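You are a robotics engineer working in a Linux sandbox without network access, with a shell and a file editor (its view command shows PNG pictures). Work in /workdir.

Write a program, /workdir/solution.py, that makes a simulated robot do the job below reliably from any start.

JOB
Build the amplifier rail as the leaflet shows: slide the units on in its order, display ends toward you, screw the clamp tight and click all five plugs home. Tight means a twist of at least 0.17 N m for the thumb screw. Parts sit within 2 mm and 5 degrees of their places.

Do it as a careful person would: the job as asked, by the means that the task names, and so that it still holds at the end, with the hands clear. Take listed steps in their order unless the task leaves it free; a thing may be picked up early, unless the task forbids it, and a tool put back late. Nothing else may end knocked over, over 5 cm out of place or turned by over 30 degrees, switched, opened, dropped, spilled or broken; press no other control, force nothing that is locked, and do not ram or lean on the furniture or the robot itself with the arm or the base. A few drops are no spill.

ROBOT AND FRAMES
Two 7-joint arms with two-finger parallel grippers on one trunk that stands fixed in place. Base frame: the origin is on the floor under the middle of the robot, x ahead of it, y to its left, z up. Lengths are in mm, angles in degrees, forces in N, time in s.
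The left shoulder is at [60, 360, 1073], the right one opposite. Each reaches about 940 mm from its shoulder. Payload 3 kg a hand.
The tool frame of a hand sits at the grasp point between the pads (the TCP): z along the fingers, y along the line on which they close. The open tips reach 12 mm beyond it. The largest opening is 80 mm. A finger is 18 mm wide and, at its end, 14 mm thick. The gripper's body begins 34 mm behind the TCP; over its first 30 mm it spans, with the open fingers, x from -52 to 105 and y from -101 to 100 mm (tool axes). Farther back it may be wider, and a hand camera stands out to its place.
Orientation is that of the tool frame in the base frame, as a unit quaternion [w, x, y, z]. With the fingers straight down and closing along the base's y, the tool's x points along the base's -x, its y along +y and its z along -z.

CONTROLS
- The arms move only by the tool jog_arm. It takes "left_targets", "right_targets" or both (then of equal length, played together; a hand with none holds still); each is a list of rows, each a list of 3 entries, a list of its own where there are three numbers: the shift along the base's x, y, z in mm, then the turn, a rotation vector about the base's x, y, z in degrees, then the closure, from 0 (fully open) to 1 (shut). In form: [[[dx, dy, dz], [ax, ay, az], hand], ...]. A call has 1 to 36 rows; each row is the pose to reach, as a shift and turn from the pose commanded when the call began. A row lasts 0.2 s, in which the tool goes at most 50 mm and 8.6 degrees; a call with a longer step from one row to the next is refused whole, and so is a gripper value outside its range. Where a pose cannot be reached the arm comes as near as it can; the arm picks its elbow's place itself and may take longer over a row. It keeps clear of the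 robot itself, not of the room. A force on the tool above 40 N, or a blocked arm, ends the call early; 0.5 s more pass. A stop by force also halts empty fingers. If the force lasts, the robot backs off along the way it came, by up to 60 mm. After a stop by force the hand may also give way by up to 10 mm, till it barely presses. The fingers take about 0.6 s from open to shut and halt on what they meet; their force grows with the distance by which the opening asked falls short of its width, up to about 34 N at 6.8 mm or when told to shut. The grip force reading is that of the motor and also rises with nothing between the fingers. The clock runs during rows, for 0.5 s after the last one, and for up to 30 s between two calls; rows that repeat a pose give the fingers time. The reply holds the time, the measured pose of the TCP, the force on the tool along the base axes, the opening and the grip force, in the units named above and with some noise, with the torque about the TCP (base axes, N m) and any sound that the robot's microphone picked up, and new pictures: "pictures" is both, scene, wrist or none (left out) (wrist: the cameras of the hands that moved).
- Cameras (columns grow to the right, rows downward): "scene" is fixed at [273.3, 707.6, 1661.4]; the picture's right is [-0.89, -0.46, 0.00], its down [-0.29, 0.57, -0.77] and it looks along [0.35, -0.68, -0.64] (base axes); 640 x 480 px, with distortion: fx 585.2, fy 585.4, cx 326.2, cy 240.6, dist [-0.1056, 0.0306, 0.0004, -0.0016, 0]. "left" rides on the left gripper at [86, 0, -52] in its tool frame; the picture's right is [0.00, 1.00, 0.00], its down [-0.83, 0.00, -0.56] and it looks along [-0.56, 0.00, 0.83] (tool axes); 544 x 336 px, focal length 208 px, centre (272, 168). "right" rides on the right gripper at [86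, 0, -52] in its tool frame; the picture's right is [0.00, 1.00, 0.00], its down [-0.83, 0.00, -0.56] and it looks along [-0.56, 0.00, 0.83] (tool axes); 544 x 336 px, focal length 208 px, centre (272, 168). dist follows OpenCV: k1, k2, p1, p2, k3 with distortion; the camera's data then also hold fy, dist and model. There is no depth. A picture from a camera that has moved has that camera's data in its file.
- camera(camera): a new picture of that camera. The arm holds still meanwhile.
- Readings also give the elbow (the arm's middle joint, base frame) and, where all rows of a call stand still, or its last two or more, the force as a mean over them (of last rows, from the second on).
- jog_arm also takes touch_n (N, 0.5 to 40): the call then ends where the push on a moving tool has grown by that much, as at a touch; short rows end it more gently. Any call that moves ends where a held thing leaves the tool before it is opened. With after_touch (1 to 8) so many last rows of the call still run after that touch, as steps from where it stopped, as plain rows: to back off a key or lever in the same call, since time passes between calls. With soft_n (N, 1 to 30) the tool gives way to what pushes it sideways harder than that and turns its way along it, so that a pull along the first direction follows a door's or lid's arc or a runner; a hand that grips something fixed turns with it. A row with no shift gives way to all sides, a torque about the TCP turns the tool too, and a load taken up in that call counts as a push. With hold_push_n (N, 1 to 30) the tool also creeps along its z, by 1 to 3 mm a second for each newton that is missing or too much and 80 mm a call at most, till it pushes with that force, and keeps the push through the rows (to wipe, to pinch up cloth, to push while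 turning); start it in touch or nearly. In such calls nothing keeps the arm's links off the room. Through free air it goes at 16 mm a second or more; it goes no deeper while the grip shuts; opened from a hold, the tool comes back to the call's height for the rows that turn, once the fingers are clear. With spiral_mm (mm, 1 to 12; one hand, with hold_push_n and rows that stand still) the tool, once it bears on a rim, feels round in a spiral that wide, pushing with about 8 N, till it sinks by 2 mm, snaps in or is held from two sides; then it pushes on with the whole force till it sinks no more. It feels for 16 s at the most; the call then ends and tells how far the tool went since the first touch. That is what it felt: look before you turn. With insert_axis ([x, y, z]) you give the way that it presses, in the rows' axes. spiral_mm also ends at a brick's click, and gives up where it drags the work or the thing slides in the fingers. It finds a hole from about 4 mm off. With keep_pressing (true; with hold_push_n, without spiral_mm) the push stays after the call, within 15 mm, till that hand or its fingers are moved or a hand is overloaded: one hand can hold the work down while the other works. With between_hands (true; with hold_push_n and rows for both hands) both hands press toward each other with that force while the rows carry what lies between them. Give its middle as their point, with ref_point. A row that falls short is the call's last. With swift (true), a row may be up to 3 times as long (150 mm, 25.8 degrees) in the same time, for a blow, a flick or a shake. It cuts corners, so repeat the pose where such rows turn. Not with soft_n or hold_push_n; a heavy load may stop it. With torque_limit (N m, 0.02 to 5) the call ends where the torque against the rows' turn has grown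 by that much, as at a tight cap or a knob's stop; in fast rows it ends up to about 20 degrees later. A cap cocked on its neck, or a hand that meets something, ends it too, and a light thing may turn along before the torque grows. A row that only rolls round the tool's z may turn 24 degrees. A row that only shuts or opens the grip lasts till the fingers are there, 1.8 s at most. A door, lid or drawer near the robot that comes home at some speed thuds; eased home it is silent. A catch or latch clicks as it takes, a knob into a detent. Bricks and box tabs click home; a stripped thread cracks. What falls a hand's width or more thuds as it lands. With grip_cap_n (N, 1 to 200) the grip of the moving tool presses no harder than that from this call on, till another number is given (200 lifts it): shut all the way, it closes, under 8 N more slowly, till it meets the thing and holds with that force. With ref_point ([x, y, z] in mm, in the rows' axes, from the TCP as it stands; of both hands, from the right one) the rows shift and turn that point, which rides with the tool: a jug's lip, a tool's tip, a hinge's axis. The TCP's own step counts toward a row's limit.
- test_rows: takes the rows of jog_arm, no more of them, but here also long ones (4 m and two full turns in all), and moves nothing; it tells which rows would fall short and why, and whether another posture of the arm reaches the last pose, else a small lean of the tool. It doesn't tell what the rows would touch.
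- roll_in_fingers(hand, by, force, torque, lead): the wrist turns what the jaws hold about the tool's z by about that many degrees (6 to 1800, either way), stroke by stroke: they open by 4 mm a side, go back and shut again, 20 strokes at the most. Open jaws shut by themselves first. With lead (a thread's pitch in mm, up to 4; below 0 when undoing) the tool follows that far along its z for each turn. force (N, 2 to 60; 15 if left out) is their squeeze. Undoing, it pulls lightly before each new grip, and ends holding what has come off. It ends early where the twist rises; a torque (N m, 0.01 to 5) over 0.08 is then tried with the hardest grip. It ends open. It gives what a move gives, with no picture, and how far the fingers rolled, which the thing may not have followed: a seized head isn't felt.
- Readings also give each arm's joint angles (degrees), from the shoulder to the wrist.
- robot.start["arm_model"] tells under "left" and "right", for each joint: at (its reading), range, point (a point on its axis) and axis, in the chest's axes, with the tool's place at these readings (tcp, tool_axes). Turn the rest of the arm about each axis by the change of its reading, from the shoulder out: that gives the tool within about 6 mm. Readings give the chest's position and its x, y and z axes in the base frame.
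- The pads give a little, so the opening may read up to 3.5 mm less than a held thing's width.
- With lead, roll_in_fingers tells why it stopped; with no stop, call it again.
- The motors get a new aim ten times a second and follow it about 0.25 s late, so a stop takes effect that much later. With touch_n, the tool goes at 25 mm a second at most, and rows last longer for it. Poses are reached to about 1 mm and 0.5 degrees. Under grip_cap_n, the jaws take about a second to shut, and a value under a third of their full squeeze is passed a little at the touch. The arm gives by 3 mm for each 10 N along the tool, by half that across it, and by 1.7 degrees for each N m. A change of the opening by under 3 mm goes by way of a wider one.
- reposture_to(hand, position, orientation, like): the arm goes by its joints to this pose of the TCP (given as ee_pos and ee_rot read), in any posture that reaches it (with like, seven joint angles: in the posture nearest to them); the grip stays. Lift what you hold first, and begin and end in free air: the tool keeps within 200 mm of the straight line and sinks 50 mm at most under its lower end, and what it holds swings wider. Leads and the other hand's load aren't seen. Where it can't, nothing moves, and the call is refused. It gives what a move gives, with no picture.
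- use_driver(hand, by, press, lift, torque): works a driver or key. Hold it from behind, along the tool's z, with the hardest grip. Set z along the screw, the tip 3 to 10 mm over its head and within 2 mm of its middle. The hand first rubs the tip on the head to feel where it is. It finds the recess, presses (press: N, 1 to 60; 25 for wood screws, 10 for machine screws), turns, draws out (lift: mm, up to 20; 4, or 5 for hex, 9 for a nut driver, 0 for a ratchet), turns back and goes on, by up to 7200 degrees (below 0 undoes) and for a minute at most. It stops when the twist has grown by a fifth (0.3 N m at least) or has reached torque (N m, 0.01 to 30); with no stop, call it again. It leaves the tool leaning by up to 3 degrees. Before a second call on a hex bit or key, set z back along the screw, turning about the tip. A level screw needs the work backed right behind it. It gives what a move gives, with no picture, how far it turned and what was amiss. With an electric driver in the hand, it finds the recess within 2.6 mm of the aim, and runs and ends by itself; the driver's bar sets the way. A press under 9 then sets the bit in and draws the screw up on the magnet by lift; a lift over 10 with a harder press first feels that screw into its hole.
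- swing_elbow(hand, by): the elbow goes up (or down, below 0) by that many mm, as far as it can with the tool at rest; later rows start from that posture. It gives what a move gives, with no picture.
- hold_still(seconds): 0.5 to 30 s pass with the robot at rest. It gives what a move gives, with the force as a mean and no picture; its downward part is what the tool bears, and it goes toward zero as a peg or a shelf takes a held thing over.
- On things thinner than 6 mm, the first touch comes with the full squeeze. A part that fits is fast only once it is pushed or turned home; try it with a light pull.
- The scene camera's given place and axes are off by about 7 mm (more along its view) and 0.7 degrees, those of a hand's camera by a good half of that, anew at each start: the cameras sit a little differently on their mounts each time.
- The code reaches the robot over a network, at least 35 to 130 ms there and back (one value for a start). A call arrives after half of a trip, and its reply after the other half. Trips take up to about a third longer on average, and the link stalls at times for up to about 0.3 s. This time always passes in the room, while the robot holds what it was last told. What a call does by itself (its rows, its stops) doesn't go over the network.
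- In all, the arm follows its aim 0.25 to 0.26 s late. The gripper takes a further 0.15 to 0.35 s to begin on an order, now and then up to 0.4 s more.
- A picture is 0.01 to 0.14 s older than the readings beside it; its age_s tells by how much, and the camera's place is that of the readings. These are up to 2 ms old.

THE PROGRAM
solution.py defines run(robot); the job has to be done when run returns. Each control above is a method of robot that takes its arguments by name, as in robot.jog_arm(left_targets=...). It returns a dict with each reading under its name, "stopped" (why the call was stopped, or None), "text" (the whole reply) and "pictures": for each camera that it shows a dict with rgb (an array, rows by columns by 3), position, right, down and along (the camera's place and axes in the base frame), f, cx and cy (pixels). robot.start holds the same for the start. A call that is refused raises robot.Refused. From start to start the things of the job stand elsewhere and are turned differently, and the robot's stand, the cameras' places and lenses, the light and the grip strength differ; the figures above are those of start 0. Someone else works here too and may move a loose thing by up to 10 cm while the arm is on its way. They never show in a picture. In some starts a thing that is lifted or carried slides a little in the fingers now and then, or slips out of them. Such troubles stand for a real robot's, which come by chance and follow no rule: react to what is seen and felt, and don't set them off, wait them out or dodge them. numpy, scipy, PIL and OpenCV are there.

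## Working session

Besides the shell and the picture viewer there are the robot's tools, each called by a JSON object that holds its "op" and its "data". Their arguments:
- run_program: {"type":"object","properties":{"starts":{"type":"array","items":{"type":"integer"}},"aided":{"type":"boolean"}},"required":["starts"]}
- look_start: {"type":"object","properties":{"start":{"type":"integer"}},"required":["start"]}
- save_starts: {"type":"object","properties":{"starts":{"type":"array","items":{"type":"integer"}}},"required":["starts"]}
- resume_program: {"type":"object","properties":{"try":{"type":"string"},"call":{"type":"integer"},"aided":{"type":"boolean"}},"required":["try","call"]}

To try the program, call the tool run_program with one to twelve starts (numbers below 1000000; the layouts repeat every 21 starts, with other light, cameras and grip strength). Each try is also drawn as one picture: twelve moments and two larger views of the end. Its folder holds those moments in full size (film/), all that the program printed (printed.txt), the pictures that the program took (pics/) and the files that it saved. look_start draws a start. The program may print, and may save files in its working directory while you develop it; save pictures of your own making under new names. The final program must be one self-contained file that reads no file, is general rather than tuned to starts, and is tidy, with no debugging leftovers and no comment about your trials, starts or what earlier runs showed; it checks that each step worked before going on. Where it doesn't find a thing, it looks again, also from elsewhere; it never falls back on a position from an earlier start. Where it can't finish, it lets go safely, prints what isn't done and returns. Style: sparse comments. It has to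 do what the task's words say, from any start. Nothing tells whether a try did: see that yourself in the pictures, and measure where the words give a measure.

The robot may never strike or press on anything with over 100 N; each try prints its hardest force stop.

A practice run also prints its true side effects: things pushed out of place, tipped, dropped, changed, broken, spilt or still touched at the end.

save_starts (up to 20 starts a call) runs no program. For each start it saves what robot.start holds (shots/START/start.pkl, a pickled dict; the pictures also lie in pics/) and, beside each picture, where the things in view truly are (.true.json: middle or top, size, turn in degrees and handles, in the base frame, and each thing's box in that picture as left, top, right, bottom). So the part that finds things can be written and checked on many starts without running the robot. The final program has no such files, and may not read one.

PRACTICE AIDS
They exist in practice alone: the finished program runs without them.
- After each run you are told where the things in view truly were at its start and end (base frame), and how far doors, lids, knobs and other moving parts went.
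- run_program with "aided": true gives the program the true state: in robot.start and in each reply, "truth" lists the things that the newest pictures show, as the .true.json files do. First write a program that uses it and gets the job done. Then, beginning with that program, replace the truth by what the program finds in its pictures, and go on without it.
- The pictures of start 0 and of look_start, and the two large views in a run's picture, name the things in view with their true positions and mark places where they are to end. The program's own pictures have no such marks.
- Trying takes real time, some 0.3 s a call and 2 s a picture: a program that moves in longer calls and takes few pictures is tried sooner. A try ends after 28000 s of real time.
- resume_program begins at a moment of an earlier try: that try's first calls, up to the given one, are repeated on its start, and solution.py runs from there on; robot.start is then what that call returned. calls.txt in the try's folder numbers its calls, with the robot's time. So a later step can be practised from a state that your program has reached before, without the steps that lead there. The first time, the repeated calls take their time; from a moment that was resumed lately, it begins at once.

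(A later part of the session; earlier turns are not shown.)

View /workdir/v/a.png

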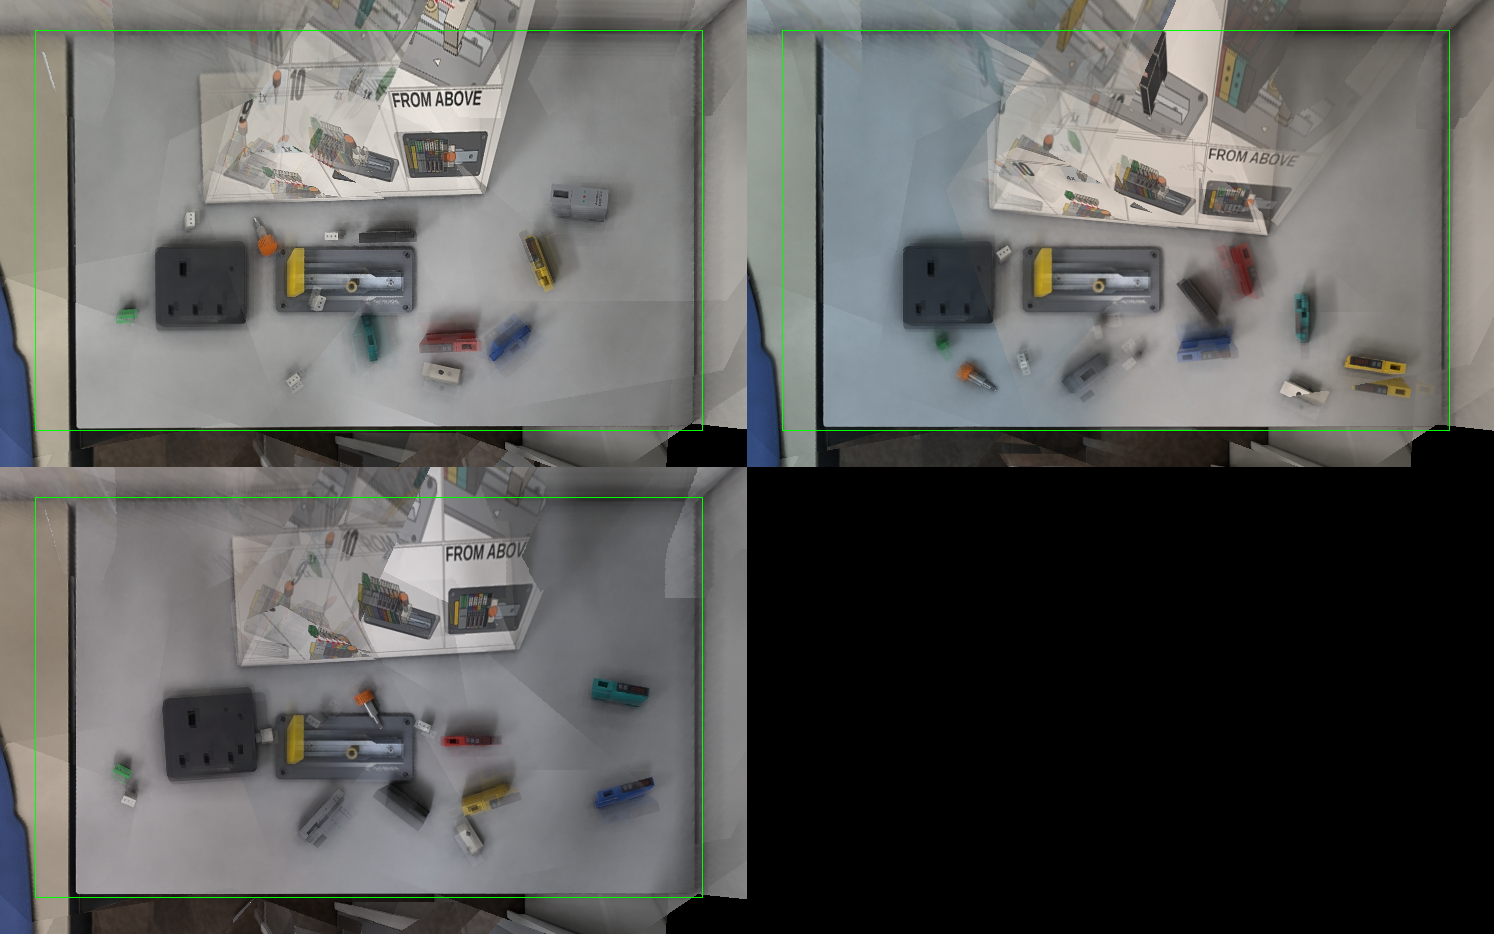

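```bash
cd /workdir; ls; wc -l src/* dev/*.py; cat build.sh; cat src/a_base.py src/b_shapes.py
```

```text
__pycache__
build.sh
dev
pics
runs
shots
solution.py
src
start0
truthlib.py
v
   58 src/a_base.py
  211 src/b_shapes.py
  148 src/c_fit.py
  255 src/d_find.py
  138 src/e_arm.py
   86 src/f_plan.py
  150 src/g_bench.py
   39 dev/ba.py
   23 dev/cal.py
   13 dev/cal2.py
   25 dev/collect.py
   24 dev/dbg.py
   42 dev/det.py
   60 dev/dv.py
   42 dev/ex.py
   49 dev/exp17.py
   24 dev/g1.py
   51 dev/g2.py
   17 dev/hook.py
   25 dev/kin.py
   37 dev/lab.py
   18 dev/mont.py
   22 dev/st1.py
   35 dev/st2.py
   14 dev/st3.py
   14 dev/st4.py
   29 dev/st5.py
   28 dev/t2.py
   17 dev/tri.py
 1694 total
#!/bin/bash
# build.sh [extra files...] -> solution.py
cd /workdir; cat src/[a-z]_*.py "$@" > solution.py; python -m py_compile solution.py && wc -l solution.py
"""Builds the amplifier rail: units, end clamp, thumb screw and plugs."""
import functools
import itertools

import cv2
import numpy as np
from scipy import ndimage
from scipy.spatial.transform import Rotation

X, Y, Z = np.eye(3)


# ---------------------------------------------------------------- poses

def turn(axis, degrees):
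    return Rotation.from_rotvec(np.asarray(axis, float) * degrees, degrees=True).as_matrix()


def rotvec(R):
    return Rotation.from_matrix(R).as_rotvec(degrees=True)


def unit(v):
    return v / np.linalg.norm(v, axis=-1, keepdims=True)


def heading(v):
    return float(np.degrees(np.arctan2(v[1], v[0])))


def angle(a, b):
    return float(np.degrees(np.arccos(np.clip(unit(a) @ unit(b), -1, 1))))


class Pose:
    def __init__(self, p=(0, 0, 0), R=np.eye(3)):
        self.p, self.R = np.array(p, float), np.array(R, float)

    def __mul__(self, other):
        return Pose(self(other.p), self.R @ other.R)

    def __call__(self, points):
        return np.asarray(points, float) @ self.R.T + self.p

    def local(self, points):
        return (np.asarray(points, float) - self.p) @ self.R

    def inv(self):
        return Pose(-self.p @ self.R, self.R.T)

    def moved(self, shift):
        return Pose(self.p + shift, self.R)

    def apart(self, other):
        return np.linalg.norm(self.p - other.p), np.linalg.norm(rotvec(self.R @ other.R.T))


DOWN = np.diag([-1.0, 1.0, -1.0])


# ---------------------------------------------------------------- shapes

class Shape:
    """Boxes and round parts about z, with points along the edges that a picture shows."""

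    def __init__(self, step=2.5):
        self.step, self.rounds, self.colours = step, [], []
        self.lo, self.hi, self.points, self.tangents = (np.zeros((0, 3)) for _ in range(4))

    def line(self, *corners):
        for a, b in zip(np.array(corners[:-1], float), np.array(corners[1:], float)):
            count = max(1, round(np.linalg.norm(b - a) / self.step))
            share = (np.arange(count)[:, None] + 1) / (count + 1)
            self.points = np.vstack([self.points, a + share * (b - a)])
            self.tangents = np.vstack([self.tangents, np.tile(unit(b - a), (count, 1))])
        return self

    def frame(self, x, y, z):
        return self.line(*[(x[i], y[j], z) for i, j in ((0, 0), (1, 0), (1, 1), (0, 1), (0, 0))])

    def ring(self, radius, z, x=0.0, y=0.0):
        a = np.linspace(0, 2 * np.pi, max(8, round(6.3 * radius / self.step)), endpoint=False)
        c, s = np.cos(a), np.sin(a)
        self.points = np.vstack([self.points, np.c_[x + radius * c, y + radius * s, z + 0 * a]])
        self.tangents = np.vstack([self.tangents, np.c_[-s, c, 0 * a]])
        return self

    def solid(self, x, y, z, colour=None):
        self.lo = np.vstack([self.lo, [min(x), min(y), min(z)]])
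        self.hi = np.vstack([self.hi, [max(x), max(y), max(z)]])
        self.colours.append(colour)
        return self

    def box(self, x, y, z, colour=None, floor=True):
        for i, j in itertools.product(x, y):
            self.line((i, j, z[0]), (i, j, z[1]))
        if floor:
            self.frame(x, y, z[0])
        return self.frame(x, y, z[1]).solid(x, y, z, colour)

    def patch(self, x, y, z):
        return self.frame(x, y, z).solid(x, y, (z - 1, z + 0.2), "hole")

    def round(self, radius, z, colour=None):
        self.rounds.append((radius, z))
        for a, b in ((0.94, 0.34), (0.71, 0.71), (0.34, 0.94)):
            self.solid(span(2 * a * radius), span(2 * b * radius), z, colour)
        return self.ring(radius, z[0]).ring(radius, z[1])

    def depth(self, points):
        """How far the points lie outside the shape."""
        out = np.maximum(self.lo - points[:, None], points[:, None] - self.hi)
        return (np.linalg.norm(np.maximum(out, 0), axis=2) + np.minimum(out.max(2), 0)).min(1)

    def corners(self):
        return np.array([c for lo, hi in zip(self.lo, self.hi) for c in itertools.product(*zip(lo, hi))])

    def probes(self):
        return np.vstack([self.points, self.corners])

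    def middle(self):
        return (self.lo.min(0) + self.hi.max(0)) / 2

    def size(self):
        return self.hi.max(0) - self.lo.min(0)

    def outline(self, eye):
        points, tangents = [self.points], [self.tangents]
        for radius, z in self.rounds:
            heights = np.arange(z[0] + 1, z[1], self.step / 2)
            spread = np.arccos(min(1.0, radius / (np.hypot(*eye[:2]) + 1e-9)))
            for a in np.arctan2(eye[1], eye[0]) + np.array([spread, -spread]):
                points.append(heights[:, None] * Z + [radius * np.cos(a), radius * np.sin(a), 0])
                tangents.append(np.tile(Z, (len(heights), 1)))
        return np.vstack(points), np.vstack(tangents)


def span(width, middle=0.0):
    return middle - width / 2, middle + width / 2


def slack(mm, degrees, axes=np.eye(3)):
    """How firmly a fit keeps a pose, from its spreads along and about these axes."""
    out = np.zeros((6, 6))
    out[:3, :3] = axes @ np.diag(np.broadcast_to(mm, 3) ** -2.0) @ axes.T
    out[3:, 3:] = axes @ np.diag(np.broadcast_to(degrees, 3) ** -2.0) @ axes.T
    return out


FLAT = slack([20, 20, 0.01], [0.01, 0.01, 30])
FREE = slack(10, 20)
MOUNT_SLACK = slack(3, 0.5)


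class Thing:
    def __init__(self, name, shape, pose, give=FLAT):
        self.name, self.shape, self.pose, self.slack = name, shape, pose, give
        self.support = self.seen = self.score = 0
        self.sure = False

    @property
    def middle(self):
        return self.pose(self.shape.middle)

    @property
    def quality(self):
        return self.score + self.support

    def at(self, pose):
        return Thing(self.name, self.shape, pose, self.slack)


def gap(a, b, beyond=30.0):
    """The distance between two things, where it is under the given one."""
    ab = b.pose.inv() * a.pose
    if b.shape.depth(ab(a.shape.middle[None]))[0] - np.linalg.norm(a.shape.size) / 2 > beyond:
        return beyond
    return min(b.shape.depth(ab(a.shape.probes)).min(), a.shape.depth(ab.local(b.shape.probes)).min())


def fingers(tool, opening):
    out = []
    for side in (1, -1):
        root = tool * Pose([0, side * opening / 2, 0], turn(Z, 90 - 90 * side))
        out += [Thing("finger", FINGER_TIP, root), Thing("finger", FINGER_STEM, root * STEM)]
    return out


FINGER_TIP = Shape(3).box(span(18), (0, 14.5), (-9, 12))
FINGER_STEM = Shape(4).box(span(22), (-5, 5), (-40, 0))
STEM = Pose([0, 11, -7], turn(X, 25))
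HAND = (Shape(6).box(span(54), span(202), (-112, -35)).box((-53, -27), span(34), (-83, -46))
        .box((27, 92), span(26), (-105, -76)))
CAMERA = Shape(6).box(span(25), span(27), span(27))
CAMERA_PLACE = Pose([94.3, 0, -66.2], turn(Y, -34))
DOT = Shape().solid(span(1), span(1), span(1))


def slider(width, length, height, colour):
    """A body with the slot that runs on the rail."""
    x = span(width)
    shape = Shape(3).box(x, span(length), (0, height), colour, floor=False)
    for k in (1, -1):
        end, hook = k * length / 2, k * 14.5
        shape.line((x[0], hook, 0), (x[0], end, 0), (x[1], end, 0), (x[1], hook, 0))
        shape.line((k * x[1], -17, SLOT), (k * x[1], 17, SLOT))
    return shape


def amplifier(colour):
    shape = slider(12, 72, 36, colour).patch(span(6.6), span(12.6, SOCKET), 36)
    return shape.frame(span(10), (-34, 6), 37.3).solid(span(10), (-34, 6), (36, 37.3), "display")


def plug(width, length, colour, screws):
    body = Shape(2).box(span(width), span(length), (TONGUE, 24), colour)
    for y in screws:
        body.ring(1.3, 24, 0, y)
    return body.box(span(width - 4), span(length - 6), (0, TONGUE), colour)


def rail_shape():
    shape = Shape(4).solid((-27, 179.8), span(96), (0, PLATE), "plate")
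    shape.box((-11, 0), span(51.4), (PLATE, 46.3), "yellow", floor=False)
    for x in (-27, 179.8):
        shape.line((x, -40, PLATE), (x, 40, PLATE))
    for k in (1, -1):
        shape.line((-19, k * 48, PLATE), (171.8, k * 48, PLATE))
        shape.line((0, k * 17.5, FLANGE), (120.4, k * 17.5, FLANGE), (127.7, k * 13.4, FLANGE))
        shape.line((0, k * 12, FLANGE), (120.4, k * 12, FLANGE))
        shape.solid((0, 120.4), (k * 12, k * 17.5), (FLANGE - 1, FLANGE), "steel")
        shape.solid((0, 165), (k * 12, k * 13.4), (PLATE, FLANGE), "steel")
        shape.ring(3.3, 9, -17.6, k * 39).ring(3.3, 9, 170.3, k * 39)
    shape.line((108, -30, PLATE), (116.5, -34.2, PLATE), (116.5, -25.8, PLATE), (108, -30, PLATE))
    return shape.ring(7.5, 20.2, BOSS).solid(span(13, BOSS), span(13), (PLATE, 20.2), "orange")


def leaflet_shape():
    shape = Shape(8).solid(span(420), (0, 25), (0, 300), "white")
    for x in (-210, -201, -100.5, 0, 100.5, 201, 210):
        shape.line((x, 0, 10), (x, 0, 185))
    for z in (1, 8, 95):
        shape.line((-205, 0, z), (205, 0, z))
    return shape


TABLE, PLATE, FLANGE, SLOT, SOCKET, TONGUE, BOSS = 740.0, 6.0, 21.0, 6.0, 23.0, 8.0, 93.6
SHAPES = {
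    "rail": rail_shape(),
    "leaflet": leaflet_shape(),
    "board": Shape(4).box(span(136), span(110), (0, 26), "plate"),
    "gateway": slider(24, 72, 36, "grey").patch(span(8.6), span(18.6, SOCKET), 36),
    **{f"{colour} amplifier": amplifier(colour) for colour in ("blue", "red", "yellow", "teal")},
    "end unit": slider(12, 72, 36, "black"),
    "clamp": slider(18, 50, 20, "beige").ring(3.4, 20),
    "screw": Shape(2).round(12, (44, 58), "orange").round(6, (22, 44), "steel").round(3, (0, 22), "steel"),
    "green plug": plug(12, 24, "green", (-8, -4, 0, 4, 8)),
    "white plug": plug(10, 18, "white", (-5, 0, 5)),
}
PARTS = [name for name in SHAPES if name not in ("rail", "leaflet", "board")] + ["white plug"] * 3

# The bench and the walls around it, in the rail's frame.
BENCH = Shape().solid((-387, 613), (-225, 375), (-40, 0))
WALLS = (Shape().solid((613, 700), (-900, 450), (0, 1500)).solid((-900, 700), (375, 450), (0, 1500))
         .solid((491, 613), (-1200, -335), (0, 1500)))
```

```bash
cd /workdir; cat src/c_fit.py src/d_find.py
```

```text
# ---------------------------------------------------------------- fitting shapes to pictures

def sample(image, uv):
    flat = uv.reshape(-1, 2).astype(np.float32)
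    count = len(flat)
    flat = np.resize(flat, (max(1, -(-count // 1000)), 1000, 2))
    out = cv2.remap(image, flat, None, cv2.INTER_LINEAR, borderMode=cv2.BORDER_REPLICATE)
    return out.reshape(-1, *image.shape[2:])[:count].reshape(uv.shape[:-1] + image.shape[2:])


def hidden(points, eye, things):
    """Tells which points have one of the things between them and the eye."""
    out = np.zeros(len(points), bool)
    for thing in things:
        p, e = thing.pose.local(points), thing.pose.local(eye)
        d = (e - p)[:, None] + 1e-9
        t0, t1 = (thing.shape.lo + 0.12 - p[:, None]) / d, (thing.shape.hi - 0.12 - p[:, None]) / d
        enter, leave = np.minimum(t0, t1).max(2), np.maximum(t0, t1).min(2)
        out |= ((enter < leave) & (leave > 0) & (enter < 1)).any(1)
    return out


def camera_pose(picture):
    axes = np.array([picture["right"], picture["down"], picture["along"]]).T
    return Pose(picture["position"], Rotation.from_matrix(axes).as_matrix())


class View:
    """A hand camera's picture. The mount is that camera's shared correction."""

    def __init__(self, picture, mount, tool, opening):
        self.given = camera_pose(picture)
        self.mount, self.f, self.tool = mount, picture["f"], tool
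        self.centre = np.array([picture["cx"], picture["cy"]]) - 0.5
        self.rgb = picture["rgb"].astype(np.float32)
        self.size = np.array(self.rgb.shape[1::-1])
        self.smooth = cv2.GaussianBlur(self.rgb, (0, 0), 0.6)
        self.fingers = fingers(tool, opening)
        self.paints, self.on_bench, self.edges = None, True, {}
        self.free = np.pad(~self.covered(self.fingers, 4)[1:-1, 1:-1], 1)

    @property
    def camera(self):
        return self.given * Pose(self.mount[:3], turn(self.mount[3:], 1))

    def project(self, points):
        q = self.camera.local(points)
        return q[..., :2] / np.maximum(q[..., 2:], 1) * self.f + self.centre

    def inside(self, uv, margin=3):
        return ((uv > margin) & (uv < self.size - 1 - margin)).all(-1)

    def shows(self, points, things=()):
        uv = self.project(points)
        u, v = np.clip(uv + 0.5, 0, self.size - 1).astype(int).T
        return self.free[v, u] & ~hidden(points, self.camera.p, things)

    def ground(self):
        """Where each pixel's ray meets the height of the bench."""
        camera, uv = self.camera, np.dstack(np.meshgrid(*map(np.arange, self.size)))
        ray = np.dstack([(uv - self.centre) / self.f, np.ones(uv.shape[:2])]) @ camera.R.T
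        return camera.p + ray * (TABLE - camera.p[2]) / np.minimum(ray[..., 2:], -0.02)

    def covered(self, things, border):
        mask = np.zeros(self.rgb.shape[:2], np.uint8)
        for thing in things:
            for corners in self.project(thing.pose(thing.shape.corners)).reshape(-1, 8, 2):
                cv2.fillConvexPoly(mask, cv2.convexHull(np.round(corners).astype(np.int32)), 1)
        return cv2.dilate(mask, None, iterations=border) > 0


def edge_points(thing, view, others):
    """The thing's edge points that the view shows: in space, in the picture, and their normals there."""
    eye = view.camera.p
    points, tangents = thing.shape.outline(thing.pose.local(eye))
    points, tangents = thing.pose(points), tangents @ thing.pose.R.T
    uv = view.project(points)
    keep = view.inside(uv, 4)
    keep[keep] = ~hidden(points[keep], eye, [thing] + [o for o in others if o is not thing] + view.fingers)
    points, uv = points[keep], uv[keep]
    step = view.project(points + 0.1 * tangents[keep]) - uv + 1e-9
    scale = np.linalg.norm(step, axis=1) * np.linalg.norm(points - eye, axis=1) / (0.1 * view.f)
    keep = scale > 0.2
    return points[keep], uv[keep], unit(step[keep]) @ [[0, 1], [-1, 0]]


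def find_edges(view, uv, normal, reach):
    """Offsets along the normals to the picture's nearest clear edges, and their clearness."""
    steps = np.arange(-reach - 1.5, reach + 1.6, 0.5)
    line = uv[:, None] + steps[:, None] * normal[:, None]
    side = (normal @ [[0, 1], [-1, 0]])[:, None]
    profile = sum(sample(view.smooth, line + k * side) for k in (-1, 0, 1)) / 3
    slope = np.linalg.norm(profile[:, 2:] - profile[:, :-2], axis=2)
    before, here, after = slope[:, :-2], slope[:, 1:-1], slope[:, 2:]
    strength = here / (here + 2 + 0.025 * profile.mean((1, 2))[:, None])
    merit = strength * ((here >= before) & (here > after)) * np.exp(-0.5 * (steps[2:-2] / reach) ** 2)
    pick = np.arange(len(uv)), merit.argmax(1)
    bend = np.minimum(before[pick] - 2 * here[pick] + after[pick], -1e-6)
    offset = steps[2:-2][pick[1]] + 0.25 * np.clip((before[pick] - after[pick]) / bend, -1, 1)
    return offset, np.clip(1.6 * strength[pick] - 0.45, 0, 1) * (merit[pick] > 0)


def fit(things, views, others=(), reaches=(4, 3, 2, 2, 1.5, 1.5), mounts=()):
    """Moves the things, as far as their slack lets them, and the mounts till the edges agree."""
    size = 6 * (len(things) + len(mounts))
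    gone = np.zeros(size)
    gone[6 * len(things):] = np.ravel(mounts)
    prior = np.zeros((size, size))
    for i, slack in enumerate([t.slack for t in things] + [MOUNT_SLACK] * len(mounts)):
        prior[6 * i:6 * i + 6, 6 * i:6 * i + 6] = slack
    others = list(others) + list(things)
    for reach in reaches:
        rows, offsets, weights = [], [], []
        for i, thing in enumerate(things):
            agree = seen = 0
            for view in views:
                points, uv, normal = edge_points(thing, view, others)
                if len(points) < 5:
                    continue
                offset, weight = find_edges(view, uv, normal, reach)
                camera = view.camera
                q = camera.local(points)
                by_q = np.c_[normal, -(normal * q[:, :2]).sum(1) / q[:, 2]] * view.f / q[:, 2:]
                by_p = by_q @ camera.R.T
                row = np.zeros((len(q), size))
                row[:, 6 * i:6 * i + 6] = np.c_[by_p, np.radians(np.cross(points - thing.pose.p, by_p))]
                for j, mount in enumerate(mounts, len(things)):
                    if mount is view.mount:
                        row[:, 6 * j:6 * j + 6] = -np.c_[by_q, np.radians(np.cross(q, by_q))]
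                rows.append(row), offsets.append(offset), weights.append(weight)
                agree += (weight * np.exp(-(offset / 0.8) ** 2)).sum()
                seen += len(q)
            thing.support, thing.seen = agree / (seen + 5), seen
        if not rows:
            return
        J, offset, weight = np.vstack(rows), np.concatenate(offsets), np.concatenate(weights)
        step = np.zeros(size)
        for _ in range(5):
            w = weight / (1 + ((offset - J @ step) / (0.4 * reach)) ** 2) ** 2
            step = np.linalg.solve(J.T @ (J * w[:, None]) + prior, J.T @ (w * offset) - prior @ gone)
        gone += step
        for i, thing in enumerate(things):
            s = step[6 * i:6 * i + 6]
            thing.pose = Pose(thing.pose.p + s[:3], turn(s[3:], 1) @ thing.pose.R)
        for j, mount in enumerate(mounts, len(things)):
            mount += step[6 * j:6 * j + 6]


# ---------------------------------------------------------------- finding things

# Brightness, red tint and green tint against the bare table (logarithms), and their spreads.
PAINTS = {
    "table": ((0, 0, 0), (0.08, 0.018, 0.014)),
    "shade": ((-0.3, 0, 0), (0.25, 0.025, 0.018)),
    "white": ((0.27, 0.03, 0.005), (0.13, 0.022, 0.016)),
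    "beige": ((0, 0.085, 0.013), (0.3, 0.024, 0.016)),
    "grey": ((-0.25, -0.058, -0.007), (0.22, 0.02, 0.016)),
    "steel": ((-0.25, -0.12, -0.005), (0.35, 0.045, 0.02)),
    "plate": ((-0.85, -0.075, -0.012), (0.3, 0.03, 0.022)),
    "black": ((-1.25, 0, 0), (0.27, 0.035, 0.025)),
    "blue": ((-0.65, -1.05, -0.04), (0.35, 0.3, 0.09)),
    "red": ((-0.85, 1.05, -0.5), (0.35, 0.3, 0.11)),
    "yellow": ((-0.4, 1.3, 0.48), (0.35, 0.35, 0.14)),
    "teal": ((-0.6, -0.85, 0.42), (0.35, 0.25, 0.13)),
    "green": ((-0.6, -0.2, 0.55), (0.35, 0.13, 0.18)),
    "orange": ((-0.4, 1.3, -0.05), (0.35, 0.35, 0.12)),
}
COLOURS = list(PAINTS) + ["display", "hole"]


def blur(image, sigma):
    return cv2.GaussianBlur(np.asarray(image, np.float32), (0, 0), sigma)


def paint(view, bare):
    """Tells for each pixel how likely each colour is, given pixels of the bare table."""
    def tints(sigma):
        return np.log(blur(view.rgb, sigma) + 4) @ np.float32([[1 / 3, 1, -0.5], [1 / 3, 0, 1], [1 / 3, -1, -0.5]])

    seen = np.dstack([tints(0.7)[..., :1], tints(1.3)[..., 1:]])
    seen -= np.median(sample(seen, bare), 0)
    for limits in ((0.45, 0.05, 0.03), (0.15, 0.035, 0.025)):
        plain = (np.abs(seen) < limits).all(2)[::2, ::2, None]
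        drift = blur(seen[::2, ::2] * plain, 9) / (blur(plain, 9)[..., None] + 0.03)
        seen -= cv2.resize(drift, tuple(view.size))
    odds = np.array([np.exp(-0.5 * (((seen - np.float32(mean)) / np.float32(spread)) ** 2).sum(2)) / np.prod(spread) ** 0.5
                     for mean, spread in PAINTS.values()], np.float32)
    odds /= odds.sum(0) + 0.05
    dark = np.clip(-2 * seen[..., 0] - 1, 0, 1)
    dull = np.clip(2.2 - 2.5 * np.hypot(seen[..., 1], seen[..., 2]), 0, 1)
    view.paints = (255 * np.concatenate([odds, [dark * dull, dark]])).astype(np.uint8)


def edge_maps(view, reach):
    """The clearness of the edges within reach of each pixel, for eight directions."""
    if reach not in view.edges:
        dx, dy = (cv2.Sobel(view.smooth, cv2.CV_32F, *order, scale=0.125) for order in ((1, 0), (0, 1)))
        xx, yy, xy = (dx * dx).sum(2), (dy * dy).sum(2), (dx * dy).sum(2)
        slope, across = np.sqrt(xx + yy), np.arctan2(2 * xy, xx - yy)
        clear = np.clip(1.6 * slope / (slope + 2 + 0.025 * view.smooth.mean(2)) - 0.45, 0, 1)
        clear *= np.clip(slope / (cv2.dilate(slope, np.ones((3, 3))) + 1e-6), 0, 1) ** 2
        disc = cv2.getStructuringElement(cv2.MORPH_ELLIPSE, (2 * reach - 1,) * 2)
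        maps = [blur(cv2.dilate(clear * np.maximum(-np.cos(across - k * np.pi / 4), 0) ** 2, disc), 0.6 * reach)
                for k in range(8)]
        view.edges[reach] = (255 * np.array(maps)).astype(np.uint8)
    return view.edges[reach]


class Looks:
    """Points on a shape's edges, on its skin and just around it, with the directions they show from."""
    WAYS = np.float32(Rotation.random(400, 0).apply(Z))

    def __init__(self, shape):
        chance, body = np.random.default_rng(0), [Thing("", shape, Pose())]
        edges = chance.permutation(len(shape.points))[:110]
        skin, colours, area = [], [], shape.size @ np.roll(shape.size, 1)
        for lo, hi, colour in zip(shape.lo, shape.hi, shape.colours):
            for axis, level in [(a, side[a]) for a in range(3) for side in (lo, hi)]:
                count = round((150 if colour in ("hole", "display") else 60) * np.delete(hi - lo, axis).prod() / area)
                spots = lo + (hi - lo) * chance.uniform(0.15, 0.85, (count, 3))
                spots[:, axis] = level
                skin += list(spots)
                colours += [COLOURS.index(colour)] * count
        halo = shape.middle + (shape.size + 9) * chance.uniform(-0.5, 0.5, (3000, 3))
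        halo = halo[np.abs(shape.depth(halo) - 3.8) < 1][:90]
        self.tangents, self.edges, self.skin = np.float32(shape.tangents[edges]), len(edges), len(edges) + len(skin)
        self.colours = np.int32([0] * len(edges) + colours + [COLOURS.index(shape.colours[0])] * len(halo))
        points = np.vstack([shape.points[edges], skin, halo])
        self.shown = np.array([~hidden(points, shape.middle + 1e4 * way, body) for way in self.WAYS])
        self.shown[:, self.skin:] &= [~hidden(halo, shape.middle - 1e4 * way, body) for way in self.WAYS]
        self.points = np.float32(points - shape.middle)

    def score(self, turns, middles, views, reach, every=1):
        """How well each of the poses explains the pictures."""
        sums, counts = np.zeros((2, 3, len(turns)))
        n, skin = -(-self.edges // every), -(-self.skin // every)
        points, tangents, colours = self.points[::every].T, self.tangents[::every].T, self.colours[::every][n:]
        for view in views:
            camera, (width, height) = view.camera, view.size
            R, p = np.float32(camera.R.T @ turns), np.float32(camera.local(middles))
            (x, y, z), (dx, dy, dz) = ((R.transpose(1, 0, 2).reshape(-1, 3) @ a).reshape(3, len(R), -1) for a in (points, tangents))
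            z = np.maximum(z + p[:, 2:], 1)
            x, y = (x + p[:, :1]) / z, (y + p[:, 1:2]) / z
            u, v = (np.clip(a * view.f + c + 0.5, 0, top - 1).astype(np.int32) for a, c, top in zip((x, y), view.centre.tolist(), view.size.tolist()))
            pixel = v * width + u
            shown = self.shown[(np.einsum("ni,nij->nj", -p, R) @ self.WAYS.T).argmax(1), ::every] & view.free.take(pixel)
            way = np.rint(np.arctan2(dy - y[:, :n] * dz, dx - x[:, :n] * dz) * (8 / np.pi)).astype(np.int32) & 7
            found = np.hstack([edge_maps(view, reach).take(way * width * height + pixel[:, :n]),
                               view.paints.take(colours * width * height + pixel[:, n:])])
            sums += np.add.reduceat(found * shown, [0, n, skin], 1, np.int32).T
            counts += np.add.reduceat(shown, [0, n, skin], 1, np.int32).T
        return [1, 0.6, -0.6] @ (sums / (counts + 6 / every)) / 255


looks = functools.cache(Looks)


def rate(thing, views):
    thing.score = looks(thing.shape).score(thing.pose.R[None], thing.middle[None], views, 1)[0]
    return thing.quality


def calibrate(thing, views):
    """Finds how the camera sits on its mount, from pictures of one level thing from several sides."""
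    chance, best, mount = np.random.default_rng(0), np.zeros((1, 6)), views[0].mount
    mount[:] = 0
    for reach, scale in ((3, 1), (3, 0.7), (3, 0.5), (2, 0.3), (2, 0.2), (1, 0.1)):
        tries = chance.choice(best, 1500) + chance.normal(0, scale, (1500, 6)) * (10, 10, 1.2, 4, 4, 4)
        turns, middles = turn(tries[:, 2:3] * Z, 1) @ thing.pose.R, thing.middle + tries[:, :2] @ [X, Y]
        scores = sum(looks(thing.shape).score(turns, middles - tries[:, 3:] @ v.camera.R.T, [v], reach) for v in views)
        best = tries[np.argsort(-scores)[:30]]
    i = scores.argmax()
    thing.pose, mount[:3] = Pose(middles[i] - turns[i] @ thing.shape.middle, turns[i]), tries[i, 3:]
    fit([thing], views, reaches=(3, 2, 2, 1.5, 1.5, 1.5), mounts=[mount])
    return rate(thing, views)


def rests(name):
    """The turns in which a thing can lie on a level surface."""
    if name == "screw":
        return [turn(Y, 78.6), turn(Y, 180)]
    if name in ("rail", "board", "leaflet"):
        return [turn(X, -30 * (name == "leaflet"))]
    return [turn(X, a) for a in (0, 90, 180, 270)] + [turn(Y, a) for a in (90, 270)]


def drop(shape, R):
    """The height of a shape's middle above the surface that it rests on."""
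    return -((shape.points - shape.middle) @ R[2]).min() if shape.size.max() < 200 else R[2] @ shape.middle


def grid(*axes):
    return np.stack(np.meshgrid(*axes, indexing="ij"), -1).reshape(-1, len(axes))


def floor(points, things):
    """The height of whatever lies under the points."""
    top = np.full(len(points), TABLE)
    for thing in things:
        if thing.pose.R[2, 2] > 0.99:
            p = thing.pose.local(points)[:, None, :2]
            over = ((p > thing.shape.lo[:, :2]) & (p < thing.shape.hi[:, :2])).all(2)
            top = np.maximum(top, (over * (thing.pose.p[2] + thing.shape.hi[:, 2])).max(1))
    return top


def best_views(point, views, others, count=5):
    views = [v for v in views if v.inside(v.project(point), 10) and v.shows(point[None], others)[0]]
    return sorted(views, key=lambda v: np.linalg.norm(v.camera.p - point))[:count]


def search(name, turns, middles, views, others, loose=False, spread=4.0):
    """Improves the most likely of these poses at random, then fits the best ones."""
    shape, chance = SHAPES[name], np.random.default_rng(0)
    score, found = looks(shape).score, []
    free = np.array([1, 1, loose]), np.array([loose, loose, 1])
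    scores = np.concatenate([score(turns[i:i + 800], middles[i:i + 800], views, 3, 2) for i in range(0, len(turns), 800)])
    for keep, reach, scale in ((60, 3, 1), (40, 3, 0.7), (24, 2, 0.5), (16, 2, 0.3), (10, 1, 0.2), (8, 1, 0.12)):
        pick, tries = np.argsort(-scores)[:keep], 40 if loose else 14
        steps = chance.normal(0, spread * scale, (2, len(pick), tries, 3)) * (np.arange(tries) > 0)[:, None]
        middles = middles[pick, None] + steps[0] * free[0]
        twist = (steps[1] * free[1] * 100 / shape.size.max()).reshape(-1, 3)
        turns = turn(twist, 1).reshape(len(pick), tries, 3, 3) @ turns[pick, None]
        scores = score(turns.reshape(-1, 3, 3), middles.reshape(-1, 3), views, reach).reshape(len(pick), tries)
        pick = np.arange(len(pick)), scores.argmax(1)
        turns, middles, scores = turns[pick], middles[pick], scores[pick]
    for i in np.argsort(-scores)[:3]:
        found.append(Thing(name, shape, Pose(middles[i] - turns[i] @ shape.middle, turns[i]), FREE if loose else FLAT))
        fit(found[-1:], views, others, (2, 1.5, 1.5))
        rate(found[-1], views)
    return max(found, key=lambda thing: thing.quality)


def search_at(name, spot, views, others):
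    """The thing whose coloured body is near that spot, lying flat unless a tilt explains the pictures better."""
    shape, small = SHAPES[name], name in PARTS
    views = best_views(spot, views, others)
    if not views:
        return None
    steps = np.linspace(-1, 1, 5 if small else 9) * (3 + (shape.hi[0] - shape.lo[0]).max() / 7)
    spots, body = spot + grid(steps, steps, [0]), (shape.lo[0] + shape.hi[0]) / 2 - shape.middle
    spots[:, 2] = floor(spots, [o for o in others if o.name in ("rail", "board")])
    turns = [turn(Z, a) @ R for R in rests(name) for a in range(0, 360, 15 if small else 6)]
    middles = np.vstack([spots - R @ body * [1, 1, 0] + drop(shape, R) * Z for R in turns])
    flat = search(name, np.repeat(turns, len(spots), 0), middles, views, others)
    near = [o for o in others if small and gap(flat, o) < 10]
    if not near:
        return flat
    turns = Rotation.random(12000, 0).as_matrix()
    middles = spot + np.random.default_rng(0).normal(0, steps[-1] / 2, (len(turns), 3)) - turns @ body
    tilted = search(name, turns, middles, views, others, loose=True)
    sunk = [min([gap(thing, o) for o in near] + [thing.pose(shape.points)[:, 2].min() - TABLE]) < -2 for thing in (flat, tilted)]
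    return tilted if tilted.quality - 0.3 * sunk[1] > flat.quality - 0.3 * sunk[0] + 0.08 else flat


def spots_for(name, views, area, others):
    """The places in the area where most views agree on the thing's colour, best first."""
    shape = SHAPES[name]
    axes = [np.arange(*limits, 4.0) for limits in area] + [TABLE + np.array([6, 15, 24, 33, 48])]
    spots = grid(*axes)
    total, weights = np.zeros(len(spots)), np.full(len(spots), 0.3)
    for view in views:
        u, v = np.clip(view.project(spots) + 0.5, 0, view.size - 1).astype(int).T
        alike = view.covered([o for o in others if o.name in ALIKE.get(name, ())], 2)
        likely = view.paints[COLOURS.index(shape.colours[0])] * (view.on_bench & ~alike)
        weight = view.free[v, u] * (200 / np.linalg.norm(spots - view.camera.p, axis=1)) ** 2
        total += weight * likely[v, u] / 255
        weights += weight
    votes = (total / weights).reshape([len(a) for a in axes])
    smooth = blur(votes.max(2) ** 2, (shape.hi[0] - shape.lo[0]).max() / 24)
    peaks = sorted(np.argwhere((smooth == ndimage.maximum_filter(smooth, 7)) & (smooth > 0.01)), key=lambda ij: -smooth[tuple(ij)])
    spots = [spots.reshape(*votes.shape, 3)[i, j, votes[i, j].argmax()] for i, j in peaks]
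    return [spot for spot in spots if all(o.shape.depth(o.pose.local([spot]))[0] > 1 for o in others)]


def find(name, views, area, others):
    best = None
    for spot in spots_for(name, views, area, others)[:4]:
        thing = search_at(name, spot, views, others)
        if thing and all(gap(thing, o) > -5 for o in others) and thing.quality > (best.quality if best else PLAUSIBLE):
            best = thing
            if best.quality > CLEAR:
                break
    return best


def find_leaflet(rail, views):
    shape, R = SHAPES["leaflet"], rail.pose.R @ rests("leaflet")[0]
    middles = rail.pose(grid(np.arange(-100, 260, 8), np.arange(140, 330, 6), [drop(shape, R)]))
    turns = [turn(Z, a) @ R for a in np.arange(-15, 16, 2.5)]
    views = sorted(views, key=lambda v: -v.shows(rail.pose(grid(np.arange(-150, 300, 20), [170], [30, 60]))).sum())[:5]
    best = search("leaflet", np.repeat(turns, len(middles), 0), np.tile(middles, (len(turns), 1)), views, [rail])
    shifted = [best.at(best.pose * Pose(100.5 * k * X)) for k in (-1, 0, 1)]
    for thing in shifted:
        fit([thing], views, [rail], (3, 2, 1.5, 1.5))
    return max(shifted, key=lambda thing: thing.support)


ALIKE = {"board": ("rail", "leaflet"), "end unit": ("board", "leaflet"), "gateway": ("board", "leaflet"),
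         "clamp": ("leaflet",), "white plug": ("leaflet",)}
CLEAR, PLAUSIBLE = 1.0, 0.7
```

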